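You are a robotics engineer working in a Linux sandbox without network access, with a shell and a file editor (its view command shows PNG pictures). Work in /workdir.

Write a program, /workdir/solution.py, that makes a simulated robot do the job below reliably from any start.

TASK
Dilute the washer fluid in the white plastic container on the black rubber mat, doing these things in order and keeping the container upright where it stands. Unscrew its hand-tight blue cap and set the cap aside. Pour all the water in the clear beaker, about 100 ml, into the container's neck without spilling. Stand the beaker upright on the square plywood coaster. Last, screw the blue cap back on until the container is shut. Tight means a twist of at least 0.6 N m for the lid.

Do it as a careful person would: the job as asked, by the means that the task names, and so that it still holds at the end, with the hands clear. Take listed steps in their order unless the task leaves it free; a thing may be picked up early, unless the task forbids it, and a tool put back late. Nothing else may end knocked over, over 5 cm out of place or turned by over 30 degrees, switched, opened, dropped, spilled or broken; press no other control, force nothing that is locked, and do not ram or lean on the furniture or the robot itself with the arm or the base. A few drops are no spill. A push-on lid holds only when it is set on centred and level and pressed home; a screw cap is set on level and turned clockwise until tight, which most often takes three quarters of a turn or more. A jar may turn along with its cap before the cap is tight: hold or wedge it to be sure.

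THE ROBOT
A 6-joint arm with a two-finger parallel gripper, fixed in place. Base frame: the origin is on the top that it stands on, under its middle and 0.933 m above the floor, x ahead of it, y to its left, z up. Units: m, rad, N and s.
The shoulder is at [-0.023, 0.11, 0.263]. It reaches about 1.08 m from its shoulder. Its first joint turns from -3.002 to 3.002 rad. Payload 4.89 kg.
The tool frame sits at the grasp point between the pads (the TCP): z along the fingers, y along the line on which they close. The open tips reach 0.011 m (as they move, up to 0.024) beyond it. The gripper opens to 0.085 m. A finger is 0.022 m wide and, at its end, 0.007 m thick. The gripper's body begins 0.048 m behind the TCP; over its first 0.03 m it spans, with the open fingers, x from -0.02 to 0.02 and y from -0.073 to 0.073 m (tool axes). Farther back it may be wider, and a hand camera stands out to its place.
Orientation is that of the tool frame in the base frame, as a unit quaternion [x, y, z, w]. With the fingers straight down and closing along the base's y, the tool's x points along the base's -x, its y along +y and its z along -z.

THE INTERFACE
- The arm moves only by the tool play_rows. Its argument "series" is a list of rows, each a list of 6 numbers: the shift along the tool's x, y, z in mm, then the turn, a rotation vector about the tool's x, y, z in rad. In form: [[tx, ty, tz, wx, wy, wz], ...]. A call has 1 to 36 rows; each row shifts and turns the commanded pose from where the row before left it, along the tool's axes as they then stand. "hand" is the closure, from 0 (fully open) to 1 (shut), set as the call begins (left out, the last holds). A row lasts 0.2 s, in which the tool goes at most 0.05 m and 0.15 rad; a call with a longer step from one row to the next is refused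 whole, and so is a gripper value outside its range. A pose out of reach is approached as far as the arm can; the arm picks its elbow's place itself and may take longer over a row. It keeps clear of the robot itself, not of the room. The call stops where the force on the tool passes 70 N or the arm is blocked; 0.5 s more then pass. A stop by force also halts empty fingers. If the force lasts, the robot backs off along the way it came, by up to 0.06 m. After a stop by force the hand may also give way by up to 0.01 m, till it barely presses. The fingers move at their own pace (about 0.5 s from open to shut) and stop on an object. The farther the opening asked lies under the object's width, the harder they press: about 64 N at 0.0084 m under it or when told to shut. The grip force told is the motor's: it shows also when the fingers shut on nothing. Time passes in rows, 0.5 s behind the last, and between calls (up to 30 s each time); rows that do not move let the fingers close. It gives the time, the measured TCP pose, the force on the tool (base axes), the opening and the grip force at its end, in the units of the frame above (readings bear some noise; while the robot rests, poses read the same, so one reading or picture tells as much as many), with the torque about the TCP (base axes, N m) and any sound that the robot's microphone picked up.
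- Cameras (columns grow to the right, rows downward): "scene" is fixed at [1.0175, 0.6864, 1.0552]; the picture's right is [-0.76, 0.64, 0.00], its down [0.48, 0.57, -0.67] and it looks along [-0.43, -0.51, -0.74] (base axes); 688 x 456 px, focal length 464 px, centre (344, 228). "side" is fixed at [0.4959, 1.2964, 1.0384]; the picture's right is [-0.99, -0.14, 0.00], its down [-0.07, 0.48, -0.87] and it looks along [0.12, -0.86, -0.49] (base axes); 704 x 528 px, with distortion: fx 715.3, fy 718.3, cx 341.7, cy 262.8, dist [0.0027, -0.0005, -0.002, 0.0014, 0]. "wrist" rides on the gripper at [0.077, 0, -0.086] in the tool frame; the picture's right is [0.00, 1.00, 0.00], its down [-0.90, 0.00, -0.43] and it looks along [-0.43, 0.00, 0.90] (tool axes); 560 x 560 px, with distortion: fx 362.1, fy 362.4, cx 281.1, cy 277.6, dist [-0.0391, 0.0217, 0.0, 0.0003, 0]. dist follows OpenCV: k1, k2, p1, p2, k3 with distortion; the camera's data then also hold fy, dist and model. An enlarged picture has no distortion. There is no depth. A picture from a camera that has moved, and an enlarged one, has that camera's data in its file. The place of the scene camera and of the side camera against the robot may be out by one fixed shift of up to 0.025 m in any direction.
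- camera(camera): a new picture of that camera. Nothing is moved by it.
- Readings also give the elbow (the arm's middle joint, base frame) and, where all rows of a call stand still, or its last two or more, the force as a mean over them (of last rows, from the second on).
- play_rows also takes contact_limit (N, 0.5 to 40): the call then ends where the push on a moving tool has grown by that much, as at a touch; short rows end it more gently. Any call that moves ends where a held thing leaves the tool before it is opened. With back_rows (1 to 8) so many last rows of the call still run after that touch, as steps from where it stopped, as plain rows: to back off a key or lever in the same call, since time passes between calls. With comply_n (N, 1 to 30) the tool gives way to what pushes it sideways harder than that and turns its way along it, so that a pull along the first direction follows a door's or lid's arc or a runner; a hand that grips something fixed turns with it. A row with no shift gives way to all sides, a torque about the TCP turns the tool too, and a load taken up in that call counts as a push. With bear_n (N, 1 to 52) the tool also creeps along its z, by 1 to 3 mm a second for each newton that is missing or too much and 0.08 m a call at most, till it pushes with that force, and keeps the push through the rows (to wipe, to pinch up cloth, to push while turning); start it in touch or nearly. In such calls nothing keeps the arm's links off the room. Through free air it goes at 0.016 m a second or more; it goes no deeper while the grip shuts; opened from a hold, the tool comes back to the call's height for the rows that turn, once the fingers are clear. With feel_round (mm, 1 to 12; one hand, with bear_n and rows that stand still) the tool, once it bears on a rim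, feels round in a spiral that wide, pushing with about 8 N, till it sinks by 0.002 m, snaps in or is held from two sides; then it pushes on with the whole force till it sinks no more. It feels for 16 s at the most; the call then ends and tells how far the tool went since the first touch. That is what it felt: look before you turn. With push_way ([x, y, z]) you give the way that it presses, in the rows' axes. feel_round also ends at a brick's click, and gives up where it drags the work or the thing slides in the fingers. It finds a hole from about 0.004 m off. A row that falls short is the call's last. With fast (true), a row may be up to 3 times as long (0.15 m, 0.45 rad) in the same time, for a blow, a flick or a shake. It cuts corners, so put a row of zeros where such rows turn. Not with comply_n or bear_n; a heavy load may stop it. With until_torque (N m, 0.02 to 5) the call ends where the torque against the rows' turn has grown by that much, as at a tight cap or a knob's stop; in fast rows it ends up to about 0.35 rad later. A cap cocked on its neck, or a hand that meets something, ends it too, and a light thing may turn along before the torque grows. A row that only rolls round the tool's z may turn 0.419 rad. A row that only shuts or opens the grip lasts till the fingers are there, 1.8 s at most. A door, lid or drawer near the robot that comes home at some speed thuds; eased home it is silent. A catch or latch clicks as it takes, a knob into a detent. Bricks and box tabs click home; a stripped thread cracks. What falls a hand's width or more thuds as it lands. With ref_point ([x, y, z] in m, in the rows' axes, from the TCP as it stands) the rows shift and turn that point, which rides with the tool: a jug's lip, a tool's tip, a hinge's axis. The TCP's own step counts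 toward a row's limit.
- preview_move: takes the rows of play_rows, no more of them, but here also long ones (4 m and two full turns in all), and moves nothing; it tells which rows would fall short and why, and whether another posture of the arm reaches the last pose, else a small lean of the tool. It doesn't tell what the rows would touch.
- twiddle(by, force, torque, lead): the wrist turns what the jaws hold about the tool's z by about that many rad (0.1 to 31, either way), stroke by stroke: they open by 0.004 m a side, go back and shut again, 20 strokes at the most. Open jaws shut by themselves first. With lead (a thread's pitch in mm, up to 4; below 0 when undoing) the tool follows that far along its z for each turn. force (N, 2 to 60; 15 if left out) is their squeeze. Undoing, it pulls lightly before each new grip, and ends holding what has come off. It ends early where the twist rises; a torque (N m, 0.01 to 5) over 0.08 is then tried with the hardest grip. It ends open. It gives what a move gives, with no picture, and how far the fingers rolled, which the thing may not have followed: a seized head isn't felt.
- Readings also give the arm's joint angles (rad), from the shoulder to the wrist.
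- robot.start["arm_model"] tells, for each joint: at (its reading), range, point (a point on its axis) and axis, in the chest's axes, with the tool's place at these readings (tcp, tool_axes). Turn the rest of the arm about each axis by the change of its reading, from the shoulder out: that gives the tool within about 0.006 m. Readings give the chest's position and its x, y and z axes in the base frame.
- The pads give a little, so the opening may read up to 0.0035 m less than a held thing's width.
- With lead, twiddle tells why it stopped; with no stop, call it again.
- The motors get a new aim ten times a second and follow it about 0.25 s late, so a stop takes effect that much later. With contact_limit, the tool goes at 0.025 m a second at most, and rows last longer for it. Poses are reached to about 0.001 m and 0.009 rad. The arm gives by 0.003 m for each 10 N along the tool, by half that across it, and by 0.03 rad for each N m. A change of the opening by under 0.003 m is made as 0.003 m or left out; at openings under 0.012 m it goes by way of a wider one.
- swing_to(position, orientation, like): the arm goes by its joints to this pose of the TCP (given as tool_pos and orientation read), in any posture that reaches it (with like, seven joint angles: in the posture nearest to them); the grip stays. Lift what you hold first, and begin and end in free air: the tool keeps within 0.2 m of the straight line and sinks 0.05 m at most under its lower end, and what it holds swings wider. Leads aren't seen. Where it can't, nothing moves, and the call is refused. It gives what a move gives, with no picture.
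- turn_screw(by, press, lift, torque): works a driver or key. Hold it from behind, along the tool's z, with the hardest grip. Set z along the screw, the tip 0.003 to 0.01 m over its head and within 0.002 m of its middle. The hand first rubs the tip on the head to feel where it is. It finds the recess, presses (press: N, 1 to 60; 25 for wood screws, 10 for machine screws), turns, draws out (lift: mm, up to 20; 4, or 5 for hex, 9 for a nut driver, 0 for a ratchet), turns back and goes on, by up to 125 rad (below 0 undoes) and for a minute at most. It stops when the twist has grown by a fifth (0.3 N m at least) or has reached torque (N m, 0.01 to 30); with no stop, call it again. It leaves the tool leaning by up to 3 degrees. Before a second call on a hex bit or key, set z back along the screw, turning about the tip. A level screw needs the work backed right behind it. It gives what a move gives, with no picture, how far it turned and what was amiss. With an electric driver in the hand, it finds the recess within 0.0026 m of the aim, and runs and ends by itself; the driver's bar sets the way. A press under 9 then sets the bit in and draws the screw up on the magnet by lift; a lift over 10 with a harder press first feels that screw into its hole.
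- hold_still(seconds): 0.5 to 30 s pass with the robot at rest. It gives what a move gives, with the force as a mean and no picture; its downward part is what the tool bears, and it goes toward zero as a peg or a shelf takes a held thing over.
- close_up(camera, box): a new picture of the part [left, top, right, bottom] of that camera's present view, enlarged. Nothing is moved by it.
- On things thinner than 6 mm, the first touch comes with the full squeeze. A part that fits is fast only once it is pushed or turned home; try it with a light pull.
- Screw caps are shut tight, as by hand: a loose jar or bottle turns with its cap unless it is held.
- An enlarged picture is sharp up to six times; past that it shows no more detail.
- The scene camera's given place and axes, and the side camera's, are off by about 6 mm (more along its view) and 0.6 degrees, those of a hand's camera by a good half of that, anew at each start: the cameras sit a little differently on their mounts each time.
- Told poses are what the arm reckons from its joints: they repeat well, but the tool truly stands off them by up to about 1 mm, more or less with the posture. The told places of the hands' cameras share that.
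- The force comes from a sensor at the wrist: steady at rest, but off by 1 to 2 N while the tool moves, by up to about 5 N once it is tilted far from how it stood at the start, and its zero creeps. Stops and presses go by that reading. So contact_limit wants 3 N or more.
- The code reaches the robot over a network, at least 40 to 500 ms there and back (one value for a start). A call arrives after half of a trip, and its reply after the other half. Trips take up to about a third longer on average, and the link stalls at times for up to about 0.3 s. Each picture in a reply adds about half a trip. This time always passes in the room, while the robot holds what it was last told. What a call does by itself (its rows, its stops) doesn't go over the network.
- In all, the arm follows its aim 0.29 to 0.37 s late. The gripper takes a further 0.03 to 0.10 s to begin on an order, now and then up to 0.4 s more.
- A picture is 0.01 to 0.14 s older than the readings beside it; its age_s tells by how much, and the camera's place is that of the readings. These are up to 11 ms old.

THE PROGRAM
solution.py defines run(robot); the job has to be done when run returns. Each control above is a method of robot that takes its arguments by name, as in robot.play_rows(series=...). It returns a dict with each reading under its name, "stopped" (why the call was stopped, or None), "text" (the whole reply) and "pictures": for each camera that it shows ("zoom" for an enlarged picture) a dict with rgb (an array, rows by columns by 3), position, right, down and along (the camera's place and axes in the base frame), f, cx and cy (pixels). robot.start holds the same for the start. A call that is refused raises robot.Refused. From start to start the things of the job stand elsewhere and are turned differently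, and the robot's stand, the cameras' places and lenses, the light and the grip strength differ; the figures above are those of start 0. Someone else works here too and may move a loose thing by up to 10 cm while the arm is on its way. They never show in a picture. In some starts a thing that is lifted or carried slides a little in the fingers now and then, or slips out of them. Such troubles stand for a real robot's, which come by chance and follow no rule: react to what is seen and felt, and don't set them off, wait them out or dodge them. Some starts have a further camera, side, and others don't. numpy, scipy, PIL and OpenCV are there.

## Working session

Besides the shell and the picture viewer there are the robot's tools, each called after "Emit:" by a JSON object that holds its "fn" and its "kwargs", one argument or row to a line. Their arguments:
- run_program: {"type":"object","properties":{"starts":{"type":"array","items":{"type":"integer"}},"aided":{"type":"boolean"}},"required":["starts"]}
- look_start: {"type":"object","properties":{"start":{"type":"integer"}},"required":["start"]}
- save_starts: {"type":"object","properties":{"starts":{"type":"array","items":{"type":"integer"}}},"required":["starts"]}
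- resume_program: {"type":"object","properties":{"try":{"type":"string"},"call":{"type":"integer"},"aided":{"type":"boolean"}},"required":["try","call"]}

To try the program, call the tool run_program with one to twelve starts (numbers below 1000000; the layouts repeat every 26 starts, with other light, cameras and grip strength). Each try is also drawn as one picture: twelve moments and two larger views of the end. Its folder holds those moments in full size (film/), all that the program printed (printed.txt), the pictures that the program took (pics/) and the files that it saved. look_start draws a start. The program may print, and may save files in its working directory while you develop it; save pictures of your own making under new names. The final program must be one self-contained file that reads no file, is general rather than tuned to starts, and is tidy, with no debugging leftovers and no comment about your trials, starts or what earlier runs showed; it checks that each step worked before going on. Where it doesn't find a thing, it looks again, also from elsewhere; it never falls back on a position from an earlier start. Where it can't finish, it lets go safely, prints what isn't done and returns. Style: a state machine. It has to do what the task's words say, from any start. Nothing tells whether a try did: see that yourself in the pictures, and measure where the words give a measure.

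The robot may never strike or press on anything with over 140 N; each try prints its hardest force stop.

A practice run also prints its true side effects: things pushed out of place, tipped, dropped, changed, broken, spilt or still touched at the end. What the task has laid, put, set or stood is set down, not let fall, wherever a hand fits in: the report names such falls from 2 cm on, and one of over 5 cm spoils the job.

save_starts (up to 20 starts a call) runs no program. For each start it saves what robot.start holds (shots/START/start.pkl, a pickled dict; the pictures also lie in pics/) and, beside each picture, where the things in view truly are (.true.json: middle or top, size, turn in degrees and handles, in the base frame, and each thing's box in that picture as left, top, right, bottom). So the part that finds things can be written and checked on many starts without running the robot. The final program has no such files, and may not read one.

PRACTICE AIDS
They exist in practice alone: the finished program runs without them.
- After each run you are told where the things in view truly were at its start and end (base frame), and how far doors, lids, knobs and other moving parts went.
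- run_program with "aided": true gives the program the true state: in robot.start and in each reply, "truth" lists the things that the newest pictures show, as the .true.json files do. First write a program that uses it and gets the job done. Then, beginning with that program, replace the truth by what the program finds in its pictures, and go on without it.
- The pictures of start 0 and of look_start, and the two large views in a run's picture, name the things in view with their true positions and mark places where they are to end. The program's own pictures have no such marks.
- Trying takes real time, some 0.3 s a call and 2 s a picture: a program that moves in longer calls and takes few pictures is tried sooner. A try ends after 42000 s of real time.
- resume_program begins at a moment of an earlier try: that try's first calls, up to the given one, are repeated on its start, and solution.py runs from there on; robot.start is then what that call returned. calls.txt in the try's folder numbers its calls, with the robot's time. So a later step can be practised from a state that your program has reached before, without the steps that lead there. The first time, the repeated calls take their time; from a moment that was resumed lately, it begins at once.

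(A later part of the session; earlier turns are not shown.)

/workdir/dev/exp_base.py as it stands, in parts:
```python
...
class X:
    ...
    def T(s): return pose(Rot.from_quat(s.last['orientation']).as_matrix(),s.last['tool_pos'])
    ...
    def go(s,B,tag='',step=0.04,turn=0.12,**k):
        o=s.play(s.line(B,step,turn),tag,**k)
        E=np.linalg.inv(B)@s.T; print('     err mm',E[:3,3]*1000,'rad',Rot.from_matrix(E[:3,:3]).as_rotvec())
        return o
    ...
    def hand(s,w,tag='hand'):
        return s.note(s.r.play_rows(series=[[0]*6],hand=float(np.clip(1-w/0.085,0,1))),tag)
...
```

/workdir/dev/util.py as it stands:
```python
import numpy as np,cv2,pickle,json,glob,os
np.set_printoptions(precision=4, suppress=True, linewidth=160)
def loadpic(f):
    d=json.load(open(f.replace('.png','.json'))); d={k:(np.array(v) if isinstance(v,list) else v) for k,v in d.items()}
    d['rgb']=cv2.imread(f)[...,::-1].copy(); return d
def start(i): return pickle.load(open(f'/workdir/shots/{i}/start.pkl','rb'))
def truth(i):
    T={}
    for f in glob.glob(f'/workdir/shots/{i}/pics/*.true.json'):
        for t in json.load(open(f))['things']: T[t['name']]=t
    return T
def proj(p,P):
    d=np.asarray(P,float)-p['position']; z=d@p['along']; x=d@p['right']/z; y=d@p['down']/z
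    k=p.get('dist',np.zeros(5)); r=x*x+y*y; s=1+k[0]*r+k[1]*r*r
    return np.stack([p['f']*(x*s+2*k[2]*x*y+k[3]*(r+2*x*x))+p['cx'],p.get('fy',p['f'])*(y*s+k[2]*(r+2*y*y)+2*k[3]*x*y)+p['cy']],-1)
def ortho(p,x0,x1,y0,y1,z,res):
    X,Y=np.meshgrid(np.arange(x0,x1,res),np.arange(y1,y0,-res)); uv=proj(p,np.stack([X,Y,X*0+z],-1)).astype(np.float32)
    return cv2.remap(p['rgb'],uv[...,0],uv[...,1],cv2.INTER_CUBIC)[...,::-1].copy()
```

View /workdir/work/a.png

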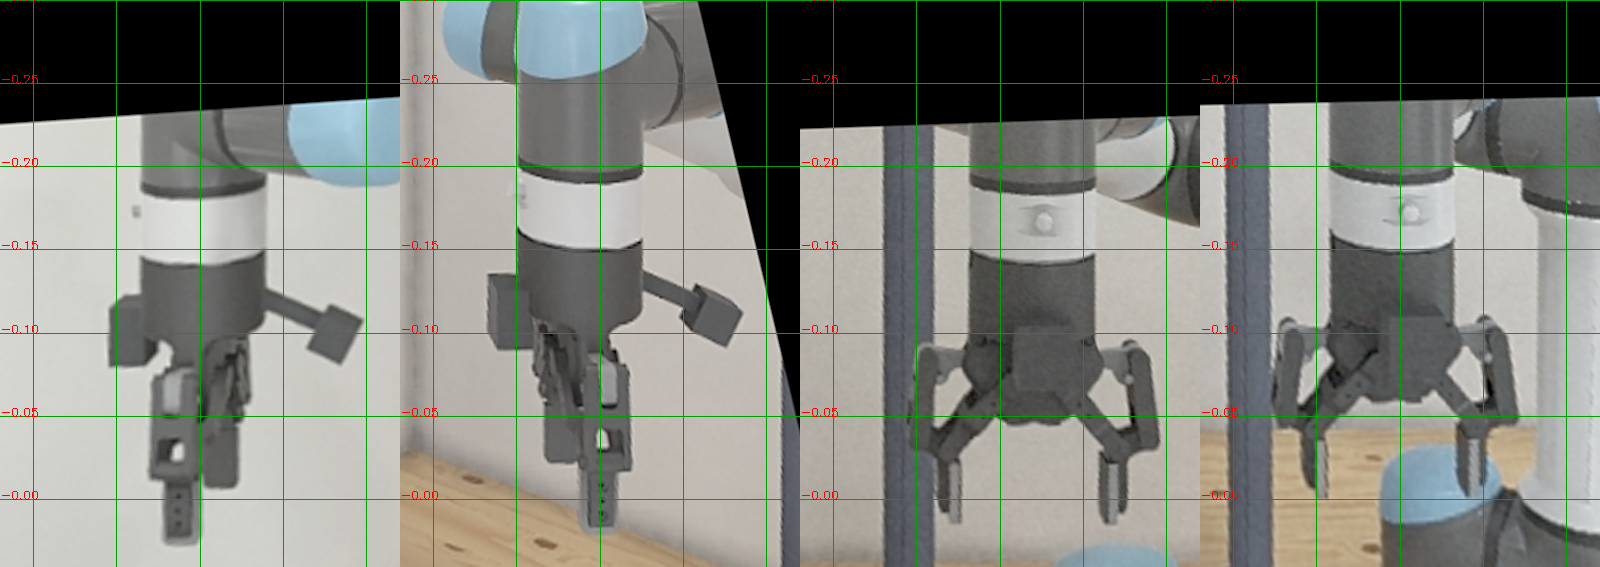

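```bash
cd /workdir/dev; cat > p0_head.py <<'EOF'
"""Dilute the washer fluid: uncap the container, pour the beaker's water in, stand the beaker
on the coaster and screw the cap back on.

The file runs from the bottom layer up: geometry, a model of the arm and the room, planning,
vision, motion, and last the state machine that does the job. Units are m, rad, N and s, and
places are in the base frame unless a comment says otherwise.
"""
import itertools
from dataclasses import dataclass, replace

import cv2
import numpy as np
from scipy import ndimage, optimize
from scipy.sparse.csgraph import dijkstra
from scipy.spatial.transform import Rotation

# Sizes of the things of the job.
MAT_TOP, MAT_LENGTH, MAT_WIDTH = 0.016, 0.93, 0.5
JUG_RADIUS, SHOULDER_APEX, SHOULDER_SLOPE = 0.102, 0.296, 0.55
NECK_RADIUS, NECK_TOP = 0.0215, 0.299
CAP_RADIUS, CAP_HEIGHT, CAP_TOP = 0.024, 0.022, 0.303
BEAKER_RADIUS, BEAKER_HEIGHT, SPOUT_RADIUS = 0.035, 0.095, 0.0395
COASTER_SIDE, COASTER_TOP = 0.09, 0.024
FULL_OPENING = 0.085

UP = np.array([0.0, 0.0, 1.0])


# ------------------------------------------------------------------------------------ geometry

def unit(v):
    return v / np.maximum(np.linalg.norm(v, axis=-1, keepdims=True), 1e-12)


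def dot(a, b):
    return np.sum(a * b, axis=-1)


def wrap(angle):
    return (angle + np.pi) % (2 * np.pi) - np.pi


def heading(angle):
    """Level unit vector(s) at this angle from the base's x."""
    angle = np.asarray(angle, float)
    return np.stack([np.cos(angle), np.sin(angle), np.zeros_like(angle)], axis=-1)


def at_height(place, z):
    return np.array([place[0], place[1], z])


def frame(position=(0.0, 0.0, 0.0), turn=(0.0, 0.0, 0.0)):
    """4 x 4 pose(s) from position(s) and rotation vector(s)."""
    position, turn = np.broadcast_arrays(np.asarray(position, float), np.asarray(turn, float))
    pose = np.zeros(position.shape[:-1] + (4, 4))
    rotations = Rotation.from_rotvec(np.array(turn).reshape(-1, 3)).as_matrix()
    pose[..., :3, :3] = rotations.reshape(position.shape[:-1] + (3, 3))
    pose[..., :3, 3] = position
    pose[..., 3, 3] = 1.0
    return pose


def about(axis, angle):
    return np.asarray(angle, float)[..., None] * np.eye(3)[axis]


def tool_pose(position, azimuth, pitch, roll=0.0):
    """Fingers along the azimuth, pitched down; the camera is on top (or ahead) at roll 0."""
    return (frame(position, about(2, azimuth)) @ frame(turn=about(1, np.pi / 2 + np.asarray(pitch)))
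            @ frame(turn=about(2, np.pi + np.asarray(roll))))


def shifted(pose, shift):
    return frame(shift) @ pose


def carry_points(pose, points):
    """Points given in the frame(s) of pose, expressed in the parent frame."""
    return points @ np.swapaxes(pose[..., :3, :3], -1, -2) + pose[..., None, :3, 3]


def difference(a, b):
    """Shift and rotation vector that lead from pose a to pose b, in a's axes."""
    step = np.linalg.inv(a) @ b
    return step[:3, 3], Rotation.from_matrix(step[:3, :3]).as_rotvec()


def straight(a, b, step=0.01, turn_step=0.05):
    """Poses on the straight way from a (left out) to b."""
    shift, turn = difference(a, b)
    count = int(max(np.linalg.norm(shift) / step, np.linalg.norm(turn) / turn_step)) + 1
    share = np.arange(1, count + 1)[:, None] / count
    return a @ frame(share * shift, share * turn)


def circle(radius, z, count):
    return radius * heading(np.arange(count) * 2 * np.pi / count) + z * UP


def segment_distance(points, a, b):
    span = b - a
    share = np.clip(dot(points - a, span) / dot(span, span), 0.0, 1.0)
    return np.linalg.norm(points - a - share[..., None] * span, axis=-1)
EOF
cat > p1_model.py <<'EOF'


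# ------------------------------------------------------------------------ the arm and the room

def hand_balls(opening):
    """Balls (x, y, z, radius; tool frame) that cover the hand at this opening."""
    half = opening / 2
    tip = 0.011 + 0.26 * (FULL_OPENING - opening)
    balls = [(0, 0, -0.088, 0.036), (0, 0, -0.12, 0.04), (-0.042, 0, -0.105, 0.03),
             (0.083, 0, -0.1, 0.023), (0.055, 0, -0.118, 0.012)]
    for side in (1, -1):
        balls += [(x, side * (half + 0.004), tip - back, 0.005)
                  for x in (-0.007, 0.007) for back in (0.004, 0.016, 0.028)]
        balls += [(x, side * (half + out), tip - 0.047, 0.011) for x in (-0.007, 0.007) for out in (0.008, 0.022)]
        balls += [(0, side * (half / 2 + 0.039), -0.058, 0.016), (0, side * 0.055, -0.085, 0.018),
                  (0, side * 0.028, -0.07, 0.021)]
    return np.array(balls)


def beaker_balls(pose):
    """Small balls on the wall of a beaker whose foot has this pose."""
    rings = [circle(BEAKER_RADIUS, z, 16) for z in np.linspace(0.0, BEAKER_HEIGHT, 6)]
    points = carry_points(pose, np.vstack(rings))
    return np.column_stack([points, np.full(len(points), 0.001)])


class Arm:
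    """Kinematics of the six-joint arm, with the sizes that the robot tells.

    Joint vectors hold the six joints that move. `wrist` (1 or -1) is the sign of the fifth,
    which tells the two postures of a pose apart.
    """
    MOVING = [0, 1, 3, 4, 5, 6]

    def __init__(self, start):
        model = start["arm_model"]
        point, axis = np.array(model["point"]), np.array(model["axis"])
        self.shoulder = point[0] + np.array(start["chest position"])
        self.upper = np.linalg.norm(np.cross(point[3] - point[1], axis[1]))
        self.fore = np.linalg.norm(np.cross(point[4] - point[3], axis[1]))
        self.upper_side, self.fore_side, self.hand_side = (point[[1, 4, 5]] - point[0]) @ axis[1]
        self.wrist_link = (point[5] - point[6]) @ axis[5]
        self.hand_length = (np.array(model["tcp"]) - point[5]) @ axis[6]
        self.low, self.high = np.array(model["range"])[self.MOVING].T + [[0.06], [-0.06]]
        # Keep the elbow from swinging out behind, from locking straight and from folding up.
        self.low[1], self.low[2], self.high[2] = -0.6, 0.25, 2.62

    def bearing(self, place):
        return np.arctan2(place[1] - self.shoulder[1], place[0] - self.shoulder[0])

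    def joints(self, poses, wrist):
        """Joint angles for the poses; NaN where the arm cannot or should not go."""
        x, z = poses[..., :3, 0], poses[..., :3, 2]
        centre = poses[..., :3, 3] - self.hand_length * z - self.shoulder
        with np.errstate(invalid="ignore"):
            base = (np.arctan2(centre[..., 1], centre[..., 0])
                    - np.arcsin(self.hand_side / np.hypot(centre[..., 0], centre[..., 1])))
            out, side = heading(base), heading(base + np.pi / 2)
            link = wrist * unit(np.cross(z, side))
            reach = centre - self.wrist_link * link
            ahead, above = dot(reach, out), reach[..., 2]
            elbow = np.arccos((ahead ** 2 + above ** 2 - self.upper ** 2 - self.fore ** 2)
                              / (2 * self.upper * self.fore))
            lift = np.arctan2(ahead, above) - np.arctan2(self.fore * np.sin(elbow),
                                                         self.upper + self.fore * np.cos(elbow))
            middle = (self.low[3] + self.high[3]) / 2
            bend = wrap(lift + elbow + np.pi / 2 - np.arctan2(dot(link, out), link[..., 2]) - middle) + middle
            q = np.stack([base, lift, elbow, bend, wrist * np.arccos(dot(z, side)),
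                          np.arctan2(-dot(x, np.cross(z, link)), -dot(x, link))], axis=-1)
        return np.where(self.allowed(q)[..., None], q, np.nan)

    def allowed(self, q):
        return np.all((q >= self.low) & (q <= self.high), axis=-1) & (np.abs(np.sin(q[..., 4])) > 0.3)

    def chain(self, q):
        """Tool pose(s), and the links as (one end, other end, radius)."""
        out, side = heading(q[..., 0]), heading(q[..., 0] + np.pi / 2)

        def leaning(angle):
            return np.sin(angle)[..., None] * out + np.cos(angle)[..., None] * UP

        elbow = self.shoulder + self.upper * leaning(q[..., 1])
        reach = elbow + self.fore * leaning(q[..., 1] + q[..., 2])
        link = leaning(q[..., 1] + q[..., 2] - q[..., 3] + np.pi / 2)
        knuckle = reach + self.hand_side * side
        centre = knuckle + self.wrist_link * link
        z = np.cos(q[..., 4:5]) * side + np.sin(q[..., 4:5]) * np.cross(side, link)
        x = -np.cos(q[..., 5:6]) * link - np.sin(q[..., 5:6]) * np.cross(z, link)
        pose = np.zeros(q.shape[:-1] + (4, 4))
        pose[..., :3, :] = np.stack([x, np.cross(z, x), z, centre + self.hand_length * z], axis=-1)
        pose[..., 3, 3] = 1.0
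        links = [(self.shoulder + self.upper_side * side, elbow + self.upper_side * side, 0.058),
                 (elbow + (self.upper_side + 0.02) * side, elbow, 0.064),
                 (elbow + self.fore_side * side, reach + self.fore_side * side, 0.046),
                 (reach - 0.015 * side, knuckle, 0.044),
                 (knuckle - 0.025 * link, centre, 0.044),
                 (centre - 0.025 * z, centre + 0.095 * z, 0.043)]
        return pose, links

    def gap(self, q, room, balls):
        """Least distance of the arm and the hand's balls from the room and from the arm itself."""
        gaps = np.full(q.shape[:-1], -1.0)
        valid = self.allowed(q)
        if not valid.any():
            return gaps
        pose, links = self.chain(q[valid])
        points, radii = [], []
        for (a, b, radius), count in zip(links, (6, 3, 10, 4, 4, 4)):
            points.append(a[:, None] + np.linspace(0, 1, count)[:, None] * (b - a)[:, None])
            radii.append(np.full(count, radius))
        points.append(carry_points(pose, balls[:, :3]))
        radii.append(balls[:, 3])
        least = (room.distance(np.hstack(points)) - np.hstack(radii)).min(axis=1)
        column = (at_height(self.shoulder, 0.0), self.shoulder + 0.02 * UP, 0.085)
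        post = (np.array([-0.1, -0.17, 0.0]), np.array([-0.1, -0.17, 1.5]), 0.035)
        for (a, b, radius), first in ((column, 3), (post, 0), (links[0], 3), (links[2], 6)):
            apart = segment_distance(np.hstack(points[first:]), a[..., None, :], b[..., None, :])
            least = np.minimum(least, (apart - np.hstack(radii[first:])).min(axis=1) - radius - 0.015)
        gaps[valid] = least
        return gaps


@dataclass(frozen=True)
class Mat:
    """The rubber mat; `back` is the bearing from its middle to the wall behind it."""
    middle: np.ndarray
    back: float

    def local(self, points):
        """Distances from the middle toward the wall, and along it."""
        offset = points[..., :2] - self.middle[:2]
        return offset @ heading(self.back)[:2], offset @ heading(self.back + np.pi / 2)[:2]

    def inset(self, points):
        across, along = self.local(points)
        return np.minimum(MAT_WIDTH / 2 - np.abs(across), MAT_LENGTH / 2 - np.abs(along))


@dataclass(frozen=True)
class Room:
    """What the arm has to keep clear of. `stands` lists (place, radius, top) of lower things."""
    mat: Mat
    jug: np.ndarray
    stands: tuple = ()
    wall_doubt: float = 0.0

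    def jug_distance(self, points):
        radius, z = np.hypot(points[..., 0] - self.jug[0], points[..., 1] - self.jug[1]), points[..., 2]
        shoulder = (z - SHOULDER_APEX + SHOULDER_SLOPE * radius) / np.hypot(1, SHOULDER_SLOPE)
        neck = np.hypot(np.maximum(radius - NECK_RADIUS, 0), np.maximum(z - NECK_TOP, 0))
        return np.minimum(np.maximum(radius - JUG_RADIUS, shoulder), neck)

    def distance(self, points):
        x, y, z = np.moveaxis(points, -1, 0)
        across, _ = self.mat.local(points)
        wall = MAT_WIDTH / 2 - across - self.wall_doubt
        aisle = np.maximum(across + MAT_WIDTH / 2 + 0.12, z - 0.14)
        plate = np.maximum(np.maximum(np.abs(x) - 0.15, np.abs(y + 0.045) - 0.18), z - 0.11)
        least = np.minimum.reduce([z - MAT_TOP, wall, aisle, plate, self.jug_distance(points)])
        for place, radius, top in self.stands:
            least = np.minimum(least, np.maximum(np.hypot(x - place[0], y - place[1]) - radius, z - top))
        return least
EOF
cat > t_model.py <<'EOF'
from util import *
exec(open('p0_head.py').read()+open('p1_model.py').read())
for i in range(3):
    s=start(i); A=Arm(s); T=frame(s['tool_pos'],Rotation.from_quat(s['orientation']).as_rotvec())
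    q=A.joints(T,1); print(q, s['joint angles'], A.chain(q)[0][:3,3]-T[:3,3], A.upper,A.fore,A.hand_side,A.wrist_link,A.hand_length)
    q=A.joints(T,-1); print(q,np.abs(A.chain(q)[0]-T).max())
print(tool_pose([0,0,0],0.,0.3))
print(set(str(start(i)['arm_model']['range']) for i in range(40)))
EOF
python3 t_model.py
```

```text
[ 0.6475 -0.318   1.4852  1.1671  1.5708  0.6475] [0.648, -0.318, 0.0, 1.485, 1.168, 1.571, 0.648] [0. 0. 0.] 0.4250730146934944 0.3920287582425275 0.133977 0.09989759000000004 0.24203817999999994
[ 0.6475  0.1418  1.0722  4.3556 -1.5708 -2.4941] 1.6653345369377348e-16
[-1.972   0.0304  1.3765  1.4069  1.5708 -1.972 ] [-1.972, 0.03, 0.0, 1.375, 1.407, 1.571, -1.972] [-0.  0.  0.] 0.42498363583320614 0.39196748717926133 0.13397502000000003 0.10001302999999996 0.24203935999999998
[-1.972   0.5732  0.655   4.3698 -1.5708  1.1696] 3.7636643943892834e-16
[-1.2265 -0.3218  1.4381  1.1163  1.5708 -1.2285] [-1.227, -0.321, 0.0, 1.436, 1.115, 1.571, -1.227] [ 0. -0.  0.] 0.425013716648039 0.3920470718449957 0.13400376 0.09995077999999999 0.2419993
[-1.2265  0.1351  1.0315  4.3083 -1.5708  1.9131] 3.3306690738754696e-16
[[ 0.2955  0.      0.9553  0.    ]
 [ 0.     -1.      0.      0.    ]
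 [ 0.9553  0.     -0.2955  0.    ]
 [ 0.      0.      0.      1.    ]]
{'[[-2.96706, 2.96706], [-1.65806, 1.95477], [0.0, 0.0], [0.03491, 2.86234], [-1.15192, 4.76475], [-2.96706, 2.96706], [-3.05433, 3.05433]]'}
```

```bash
cd /workdir/dev; python3 - <<'EOF'
from util import *
ims=[]
for i in [0,1,2,3,9,10,13,15,19,23,25,28]:
    s=start(i); im=ortho(s['pictures']['scene'],-0.1,1.5,-1.0,0.7,0.016,0.0041)
    ims.append(im)
cv2.imwrite('/workdir/work/a.png',np.vstack([np.hstack(ims[k:k+4]) for k in (0,4,8)]))
EOF
```

```text
(no output)
```

View /workdir/work/a.png

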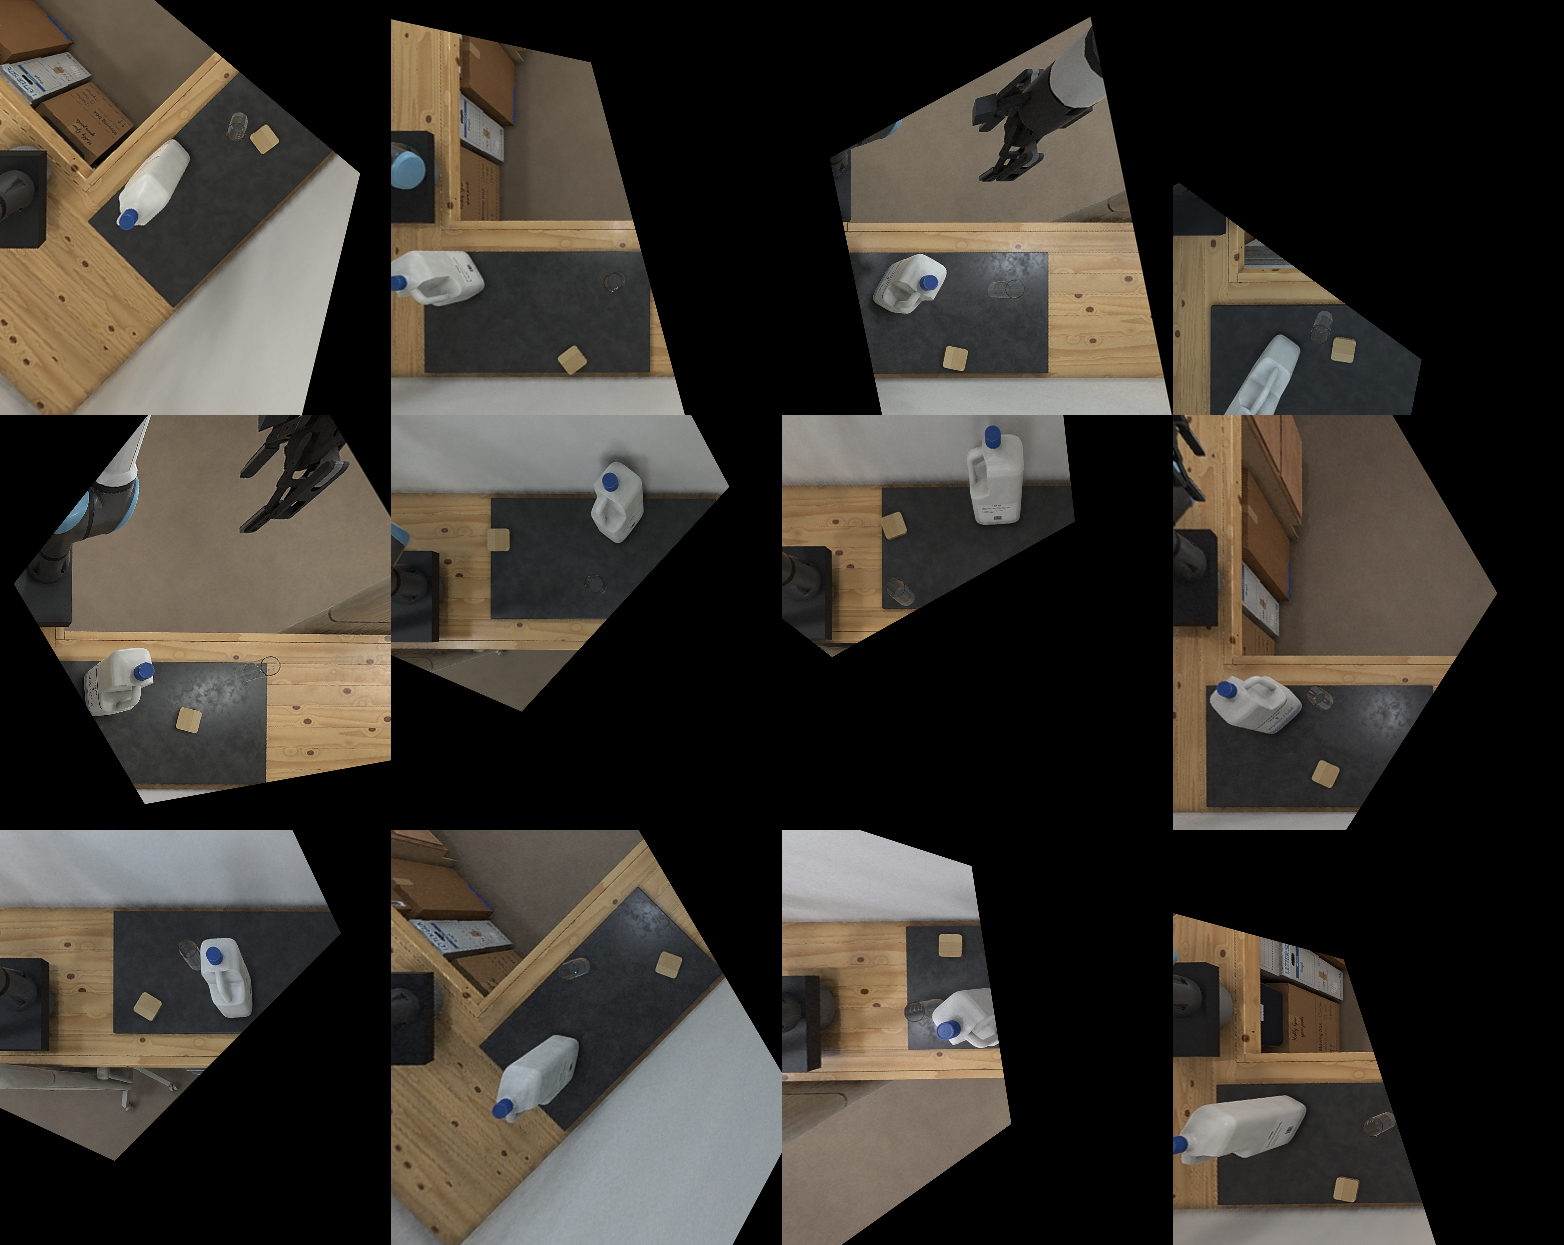

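```bash
cd /workdir/dev; cat > p3_view.py <<'EOF'


# -------------------------------------------------------------------------------------- vision

def hand_hulls(opening):
    """Corners (tool frame) of convex pieces that cover what the wrist camera sees of the hand."""
    half = opening / 2
    tip = 0.011 + 0.26 * (FULL_OPENING - opening)

    def box(depth, ys, zs):
        return list(itertools.product((-depth, depth), ys, zs))

    hulls = [box(0.03, (-0.036, 0.036), (-0.07, -0.049))]
    for side in (1, -1):
        hulls.append(box(0.012, (side * (half - 0.002), side * (half + 0.009)), (tip - 0.04, tip + 0.001)))
        hulls.append(box(0.02, (side * (half - 0.001), side * (half + 0.032)), (tip - 0.052, tip - 0.036))
                     + box(0.02, (side * 0.008, side * 0.075), (-0.066,)))
    return [np.array(hull) for hull in hulls]


class View:
    """One picture with its camera. `tool` and `opening` are given for the wrist camera."""

    def __init__(self, picture, tool=None, opening=None):
        self.rgb = np.ascontiguousarray(picture["rgb"][..., :3])
        self.told = np.eye(4)
        self.told[:3] = np.column_stack([picture[k] for k in ("right", "down", "along", "position")])
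        self.told[:3, :3] = Rotation.from_matrix(self.told[:3, :3]).as_matrix()
        self.pose = self.told
        self.focal = np.array([picture["f"], picture.get("fy", picture["f"])])
        self.centre = np.array([picture["cx"], picture["cy"]]) - 0.5
        self.dist = np.array(picture.get("dist", np.zeros(5)), float)
        self.tool, self.opening = tool, opening
        self.cache = {}

    def correct(self, error):
        """Apply the error of the camera's mount: a shift and a turn in its own axes."""
        self.pose = self.told @ frame(error[:3], error[3:])
        self.cache.pop("usable", None)
        return self

    @property
    def position(self):
        return self.pose[:3, 3]

    def project(self, points):
        """Pixels of the points; far outside the picture for those behind or beside the camera."""
        local = (points - self.position) @ self.pose[:3, :3]
        depth = np.maximum(local[..., 2], 1e-3)
        x, y = np.clip(local[..., 0] / depth, -3, 3), np.clip(local[..., 1] / depth, -3, 3)
        k1, k2, p1, p2, _ = self.dist
        r2 = np.minimum(x * x + y * y, 1.5)
        scale = 1 + r2 * (k1 + k2 * r2)
        bent = np.stack([x * scale + 2 * p1 * x * y + p2 * (r2 + 2 * x * x),
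                         y * scale + p1 * (r2 + 2 * y * y) + 2 * p2 * x * y], axis=-1)
        return np.where(local[..., 2:] > 1e-3, bent * self.focal + self.centre, -1e4)

    def on_plane(self, pixel, z):
        """The point at height z that this pixel shows, and whether it lies before the camera."""
        flat = ((np.asarray(pixel, float) - self.centre) / self.focal).reshape(1, 1, 2)
        ray = self.pose[:3, :3] @ np.append(cv2.undistortPoints(flat, np.eye(3), self.dist), 1.0)
        reach = (z - self.position[2]) / ray[2]
        return self.position + reach * ray, reach > 0

    def scale_at(self, point):
        """Pixels per metre at the point."""
        return self.focal[0] / max((point - self.position) @ self.pose[:3, 2], 0.02)

    def cached(self, key, make):
        if key not in self.cache:
            self.cache[key] = make()
        return self.cache[key]

    @property
    def usable(self):
        """1 where the picture shows the room, 0 on the hand and at the border."""
        def make():
            mask = np.zeros(self.rgb.shape[:2], np.uint8)
            mask[2:-2, 2:-2] = 1
            for hull in hand_hulls(self.opening) if self.tool is not None else ():
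                corners = self.project(carry_points(self.tool, hull)).astype(np.int32)
                cv2.fillConvexPoly(mask, cv2.convexHull(corners), 0)
            return cv2.erode(mask, np.ones((7, 7), np.uint8)).astype(np.float32)
        return self.cached("usable", make)

    @property
    def kinds(self):
        """Three layers that tell how much each pixel looks dark, wooden and pale."""
        def make():
            smooth = cv2.GaussianBlur(self.rgb.astype(np.float32), (0, 0), 1.0)
            level = smooth.max(axis=2)
            warmth = (smooth[..., 0] - smooth[..., 2]) / (level + 10)
            wooden = np.clip((warmth - 0.2) / 0.1, 0, 1) * np.clip((level - 50) / 30, 0, 1)
            bright = np.clip((level - 85) / 30, 0, 1)
            return np.dstack([(1 - wooden) * (1 - bright), wooden, (1 - wooden) * bright])
        return self.cached("kinds", make) * self.usable[..., None]

    @property
    def blueness(self):
        """Above 0 where the picture is as blue as the cap."""
        def make():
            red, green, blue = np.moveaxis(cv2.GaussianBlur(self.rgb.astype(np.float32), (0, 0), 0.8), -1, 0)
            return np.minimum((blue - red) / (blue + 20) - 0.3, (blue - green) / (blue + 20) - 0.17)
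        return self.cached("blueness", make)


def sample(image, pixels):
    """The image's values at the pixels, 0 outside it."""
    flat = pixels.reshape(-1, 2).astype(np.float32)
    padded = np.vstack([flat, np.zeros((-len(flat) % 1024, 2), np.float32)]).reshape(-1, 1024, 2)
    values = cv2.remap(image, padded, None, cv2.INTER_LINEAR)
    return values.reshape((-1,) + image.shape[2:])[:len(flat)].reshape(pixels.shape[:-1] + image.shape[2:])


def floor_grid(xs, ys, z):
    x, y = np.meshgrid(xs, ys, indexing="ij")
    return np.stack([x, y, np.full_like(x, z)], axis=-1)


def mat_pattern(step):
    """Points round the mat's edge (x toward the wall) and their weights for dark, wooden, pale."""
    reach_x, reach_y = round((MAT_WIDTH / 2 + 0.08) / step), round((MAT_LENGTH / 2 + 0.08) / step)
    points = floor_grid(np.arange(-reach_x, reach_x + 1) * step, np.arange(-reach_y, reach_y + 1) * step, MAT_TOP)
    inset = Mat(np.zeros(3), 0.0).inset(points)
    weights = np.zeros(points.shape, np.float32)
    weights[inset > 0] = (0.2, -0.5, 0.0)
    weights[(inset > 0) & (inset < 0.08)] = (1.0, -1.0, -0.3)
    weights[inset < 0] = (-1.0, 1.0, -0.3)
    weights[points[..., 0] > MAT_WIDTH / 2] = (-0.5, 0.5, 0.0)
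    weights[points[..., 0] > MAT_WIDTH / 2 + 0.025] = (-1.0, -1.0, 1.0)
    return points, weights


def find_mat(views, guess=None):
    """The dark rectangle with wood on three sides and the wall behind it, or None."""
    layers = [view.kinds for view in views]

    def seen(points):
        return sum(sample(layer, view.project(points)) for view, layer in zip(views, layers))

    if guess is None:
        step, best = 0.02, -np.inf
        span = np.arange(-80, 81) * step
        plan, weights = seen(floor_grid(span, span, MAT_TOP)), mat_pattern(step)[1]
        for back in np.radians(np.arange(0, 360, 3)):
            grid = carry_points(frame(turn=about(2, back)), floor_grid(span, span, 0.0))
            turned = sample(plan, grid[..., 1::-1] / step + 80)
            score = sum(cv2.filter2D(turned[..., k], -1, weights[..., k]) for k in range(3))
            score[np.linalg.norm(grid, axis=-1) > 1.3] = -np.inf
            if score.max() > best:
                best, guess = score.max(), Mat(grid.reshape(-1, 3)[score.argmax()], back)

    points, weights = mat_pattern(0.008)

    def placed(x):
        return seen(carry_points(frame([x[0], x[1], 0.0], about(2, x[2])), points))

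    start = np.array([guess.middle[0], guess.middle[1], guess.back])
    fit = optimize.minimize(lambda x: -np.sum(placed(x) * weights), start, method="Nelder-Mead", options={
        "initial_simplex": start + np.vstack([np.zeros(3), np.diag([0.02, 0.02, 0.04])]), "xatol": 5e-4, "fatol": 1})
    kinds = placed(fit.x)
    agreement = -fit.fun / max(np.sum(kinds.sum(axis=-1) * weights.max(axis=-1)), 1.0)
    front, back = (kinds[side * points[..., 0] > MAT_WIDTH / 2 + 0.025].sum() for side in (-1, 1))
    if agreement < 0.5 or max(front, back) < 100:
        return None
    return Mat(at_height(fit.x, MAT_TOP), fit.x[2])


def blue_spots(view, z):
    """Places at height z of the blue patches that have about the size and shape of the cap."""
    count, _, stats, middles = cv2.connectedComponentsWithStats(
        ((view.blueness > 0) & (view.usable > 0)).astype(np.uint8))
    spots = []
    for (_, _, width, height, area), middle in zip(stats[1:count], middles[1:count]):
        place, ahead = view.on_plane(middle, z)
        size = area / (np.pi * (CAP_RADIUS * view.scale_at(place)) ** 2)
        if ahead and 0.45 < size < 2.0 and area > 0.55 * width * height and max(width, height) < 2.2 * min(width, height):
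            spots.append(place)
    return spots
EOF
cat > load.py <<'EOF'
from util import *
import time
for _f in sorted(glob.glob('/workdir/dev/p[0-9]_*.py')): exec(compile(open(_f).read(),_f,'exec'))
def toolpose(s): return frame(s['tool_pos'],Rotation.from_quat(s['orientation']).as_rotvec())
def startviews(s): return {c:(View(p,toolpose(s),s['width']) if c=='wrist' else View(p)) for c,p in s['pictures'].items()}
EOF
cat > t_mat.py <<'EOF'
from load import *
M={}
for i in range(40):
    s=start(i); V=startviews(s); t=time.time(); o=[]
    for vs in (['scene'],['scene','wrist'],['scene','wrist','side']):
        m=find_mat([V[c] for c in vs]); o.append(None if m is None else '%.3f %.3f %6.1f'%(*m.middle[:2],np.degrees(m.back)))
    M[i]=(m.middle,m.back)
    j=np.array(truth(i)['washer fluid container']['centre'])
    print(i,o,'%.1fs'%(time.time()-t),[[list(((p-j)[:2]*1000).astype(int).tolist()) for p in blue_spots(V[c],0.293)] for c in V])
pickle.dump(M,open('mats.pkl','wb'))
EOF
python3 t_mat.py
```

```text
0 ['0.769 -0.050  314.5', '0.765 -0.046  314.5', '0.772 -0.051  315.0'] 6.3s [[[-6, -15]], [], [[8, -27]]]
1 ['0.494 -0.578  269.7', '0.502 -0.573  270.0', '0.502 -0.579  269.9'] 6.0s [[[-21, -4]], [[0, 0]], [[9, -11]]]
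2 ['0.520 -0.581  270.5', '0.517 -0.578  270.3', '0.531 -0.578  270.5'] 5.3s [[[9, -8]], [[-4, -4]], [[23, 3]]]
3 ['0.517 -0.806  269.0', '0.517 -0.795  269.9', '0.517 -0.787  269.9'] 5.5s [[[0, -28]], [], [[0, -13]]]
4 ['0.779 -0.028  315.7', '0.774 -0.033  315.7', '0.777 -0.028  315.5'] 5.5s [[[7, 14]], [[-2, 2]], [[-1, 11]]]
5 ['0.537 -0.576  270.4', '0.516 -0.574  270.0', '0.524 -0.574  269.9'] 6.3s [[[24, -3]], [[-3, 0]], [[11, 10]]]
6 ['0.527 -0.558  270.2', '0.519 -0.560  270.0', '0.518 -0.567  270.0'] 6.4s [[[0, 17]], [[2, 4]], [[-3, 8]]]
7 ['0.806 -0.131  315.0', '0.839 -0.102  315.2', '0.842 -0.101  315.1'] 6.6s [[[6, 24]], [[1, -4]], [[13, 21]]]
8 ['0.760 0.013  315.4', '0.770 0.026  315.1', '0.770 0.026  315.0'] 5.4s [[[-7, -18]], [[-2, 3]], [[-1, -7]]]
9 ['0.522 -0.556  268.6', '0.522 -0.562  269.2', '0.521 -0.555  269.1'] 5.1s [[[7, 17]], [[0, -4]], [[9, 24]]]
10 ['0.778 0.119   90.2', '0.777 0.126   90.6', '0.774 0.124   90.6'] 4.3s [[[-9, -15]], [], [[-12, -19]]]
11 ['0.858 0.106   89.8', '0.837 0.125   90.9', '0.837 0.119   90.1'] 5.0s [[[19, -19]], [], [[14, -9]]]
12 ['0.515 -0.554  269.9', '0.515 -0.560  269.2', '0.525 -0.566  268.4'] 6.0s [[[0, 18]], [], [[18, 1]]]
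13 ['0.776 0.187   91.4', '0.775 0.184   91.1', '0.771 0.184   92.1'] 6.8s [[[-11, -13]], [], [[-15, -3]]]
14 ['0.508 -0.660  270.3', '0.508 -0.667  270.3', '0.500 -0.669  270.4'] 4.6s [[[-15, 7]], [], [[-20, -2]]]
15 ['0.506 -0.657  269.9', '0.505 -0.657  269.5', '0.508 -0.659  269.7'] 4.1s [[[-17, 18]], [], [[-5, 26]]]
16 ['0.795 -0.005  314.2', '0.771 -0.040  314.9', '0.771 -0.041  315.0'] 4.4s [[[9, 44]], [[-1, 0]], [[2, 6]]]
17 ['0.716 -0.109  314.8', '0.775 -0.047  314.9', '0.783 -0.039  314.7'] 5.1s [[[14, 8]], [[-3, -4]], [[13, 1]]]
18 ['0.504 -0.583  266.8', '0.506 -0.583  267.7', '0.503 -0.560  269.9'] 4.2s [[[-15, 14]], [], [[-16, 18]]]
19 ['0.831 0.121   89.9', '0.831 0.122   89.7', '0.830 0.122   89.8'] 4.2s [[[-4, -7]], [], [[-8, -11]]]
20 ['0.795 -0.025  315.2', '0.777 -0.041  314.8', '0.785 -0.034  314.8'] 4.3s [[[16, 9]], [], [[14, 3]]]
21 ['0.785 0.027  315.8', '0.782 0.029  315.3', '0.772 0.029  315.0'] 4.3s [[[6, -7]], [[-3, 10]], [[-15, 15]]]
22 ['0.464 -0.678  270.0', '0.515 -0.678  270.0', '0.515 -0.679  270.0'] 4.2s [[[-10, -3]], [], [[-7, -9]]]
23 ['0.761 -0.033  315.4', '0.764 -0.031  315.5', '0.762 -0.031  315.3'] 4.3s [[[-585, 224], [-9, 11]], [], [[-13, 12]]]
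24 ['0.869 0.019  315.4', '0.866 0.020  315.0', '0.856 0.028  314.0'] 4.1s [[[21, -12]], [], [[5, 5]]]
25 [None, '0.881 0.066   90.0', '0.881 0.065   89.9'] 4.7s [[[6, -19]], [], [[6, -13]]]
26 ['0.785 -0.027  314.9', '0.774 -0.038  314.9', '0.774 -0.033  315.2'] 4.7s [[[7, 10]], [[0, -1]], [[-5, 19]]]
27 ['0.543 -0.570  269.7', '0.541 -0.575  270.3', '0.541 -0.565  268.7'] 4.4s [[[15, 8]], [], [[9, 19]]]
28 ['0.551 -0.585  270.6', '0.525 -0.578  270.4', '0.541 -0.580  270.1'] 4.1s [[[27, -8]], [[-1, -3]], [[21, -9]]]
29 ['0.492 -0.780  269.8', '0.509 -0.776  270.1', '0.509 -0.792  269.9'] 5.6s [[[-12, -4]], [], [[-7, -22]]]
30 ['0.756 -0.031  315.1', '0.774 -0.041  315.1', '0.765 -0.039  316.3'] 6.6s [[[-18, 6]], [[0, -3]], [[-19, -7]]]
31 ['0.521 -0.568  270.0', '0.518 -0.578  270.3', '0.518 -0.569  270.2'] 6.2s [[[-1, 8]], [[0, -3]], [[24, 16]]]
32 ['0.546 -0.584  269.9', '0.543 -0.582  269.5', '0.543 -0.585  270.0'] 4.5s [[[15, -6]], [[-25, 7]], [[20, -15]]]
33 ['0.826 -0.098  315.2', '0.834 -0.103  315.6', '0.838 -0.098  315.2'] 4.6s [[[-8, 20]], [[3, 3]], [[-4, 13]]]
34 ['0.802 0.037  315.6', '0.789 0.026  315.4', '0.788 0.031  314.9'] 5.3s [[[-1579, -70], [44, 10]], [[-7, 0]], [[20, 5]]]
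35 ['0.524 -0.576  269.7', '0.520 -0.575  270.0', '0.533 -0.579  269.9'] 5.1s [[[14, 0]], [[-1, 1]], [[17, -14]]]
36 ['0.780 0.156   91.1', '0.782 0.145   89.7', '0.782 0.145   89.7'] 5.0s [[[2, 23]], [], [[0, 17]]]
37 ['0.819 0.144   90.1', '0.821 0.140   90.3', '0.821 0.139   90.4'] 4.5s [[[-4, 22]], [], [[-5, 9]]]
38 ['0.506 -0.594  270.0', '0.508 -0.592  270.2', '0.510 -0.592  270.1'] 4.6s [[[-17, -15]], [], [[0, -7]]]
39 [None, '0.780 0.183   90.1', '0.776 0.178   91.6'] 3.8s [[[0, -30]], [], [[-5, -11]]]
```

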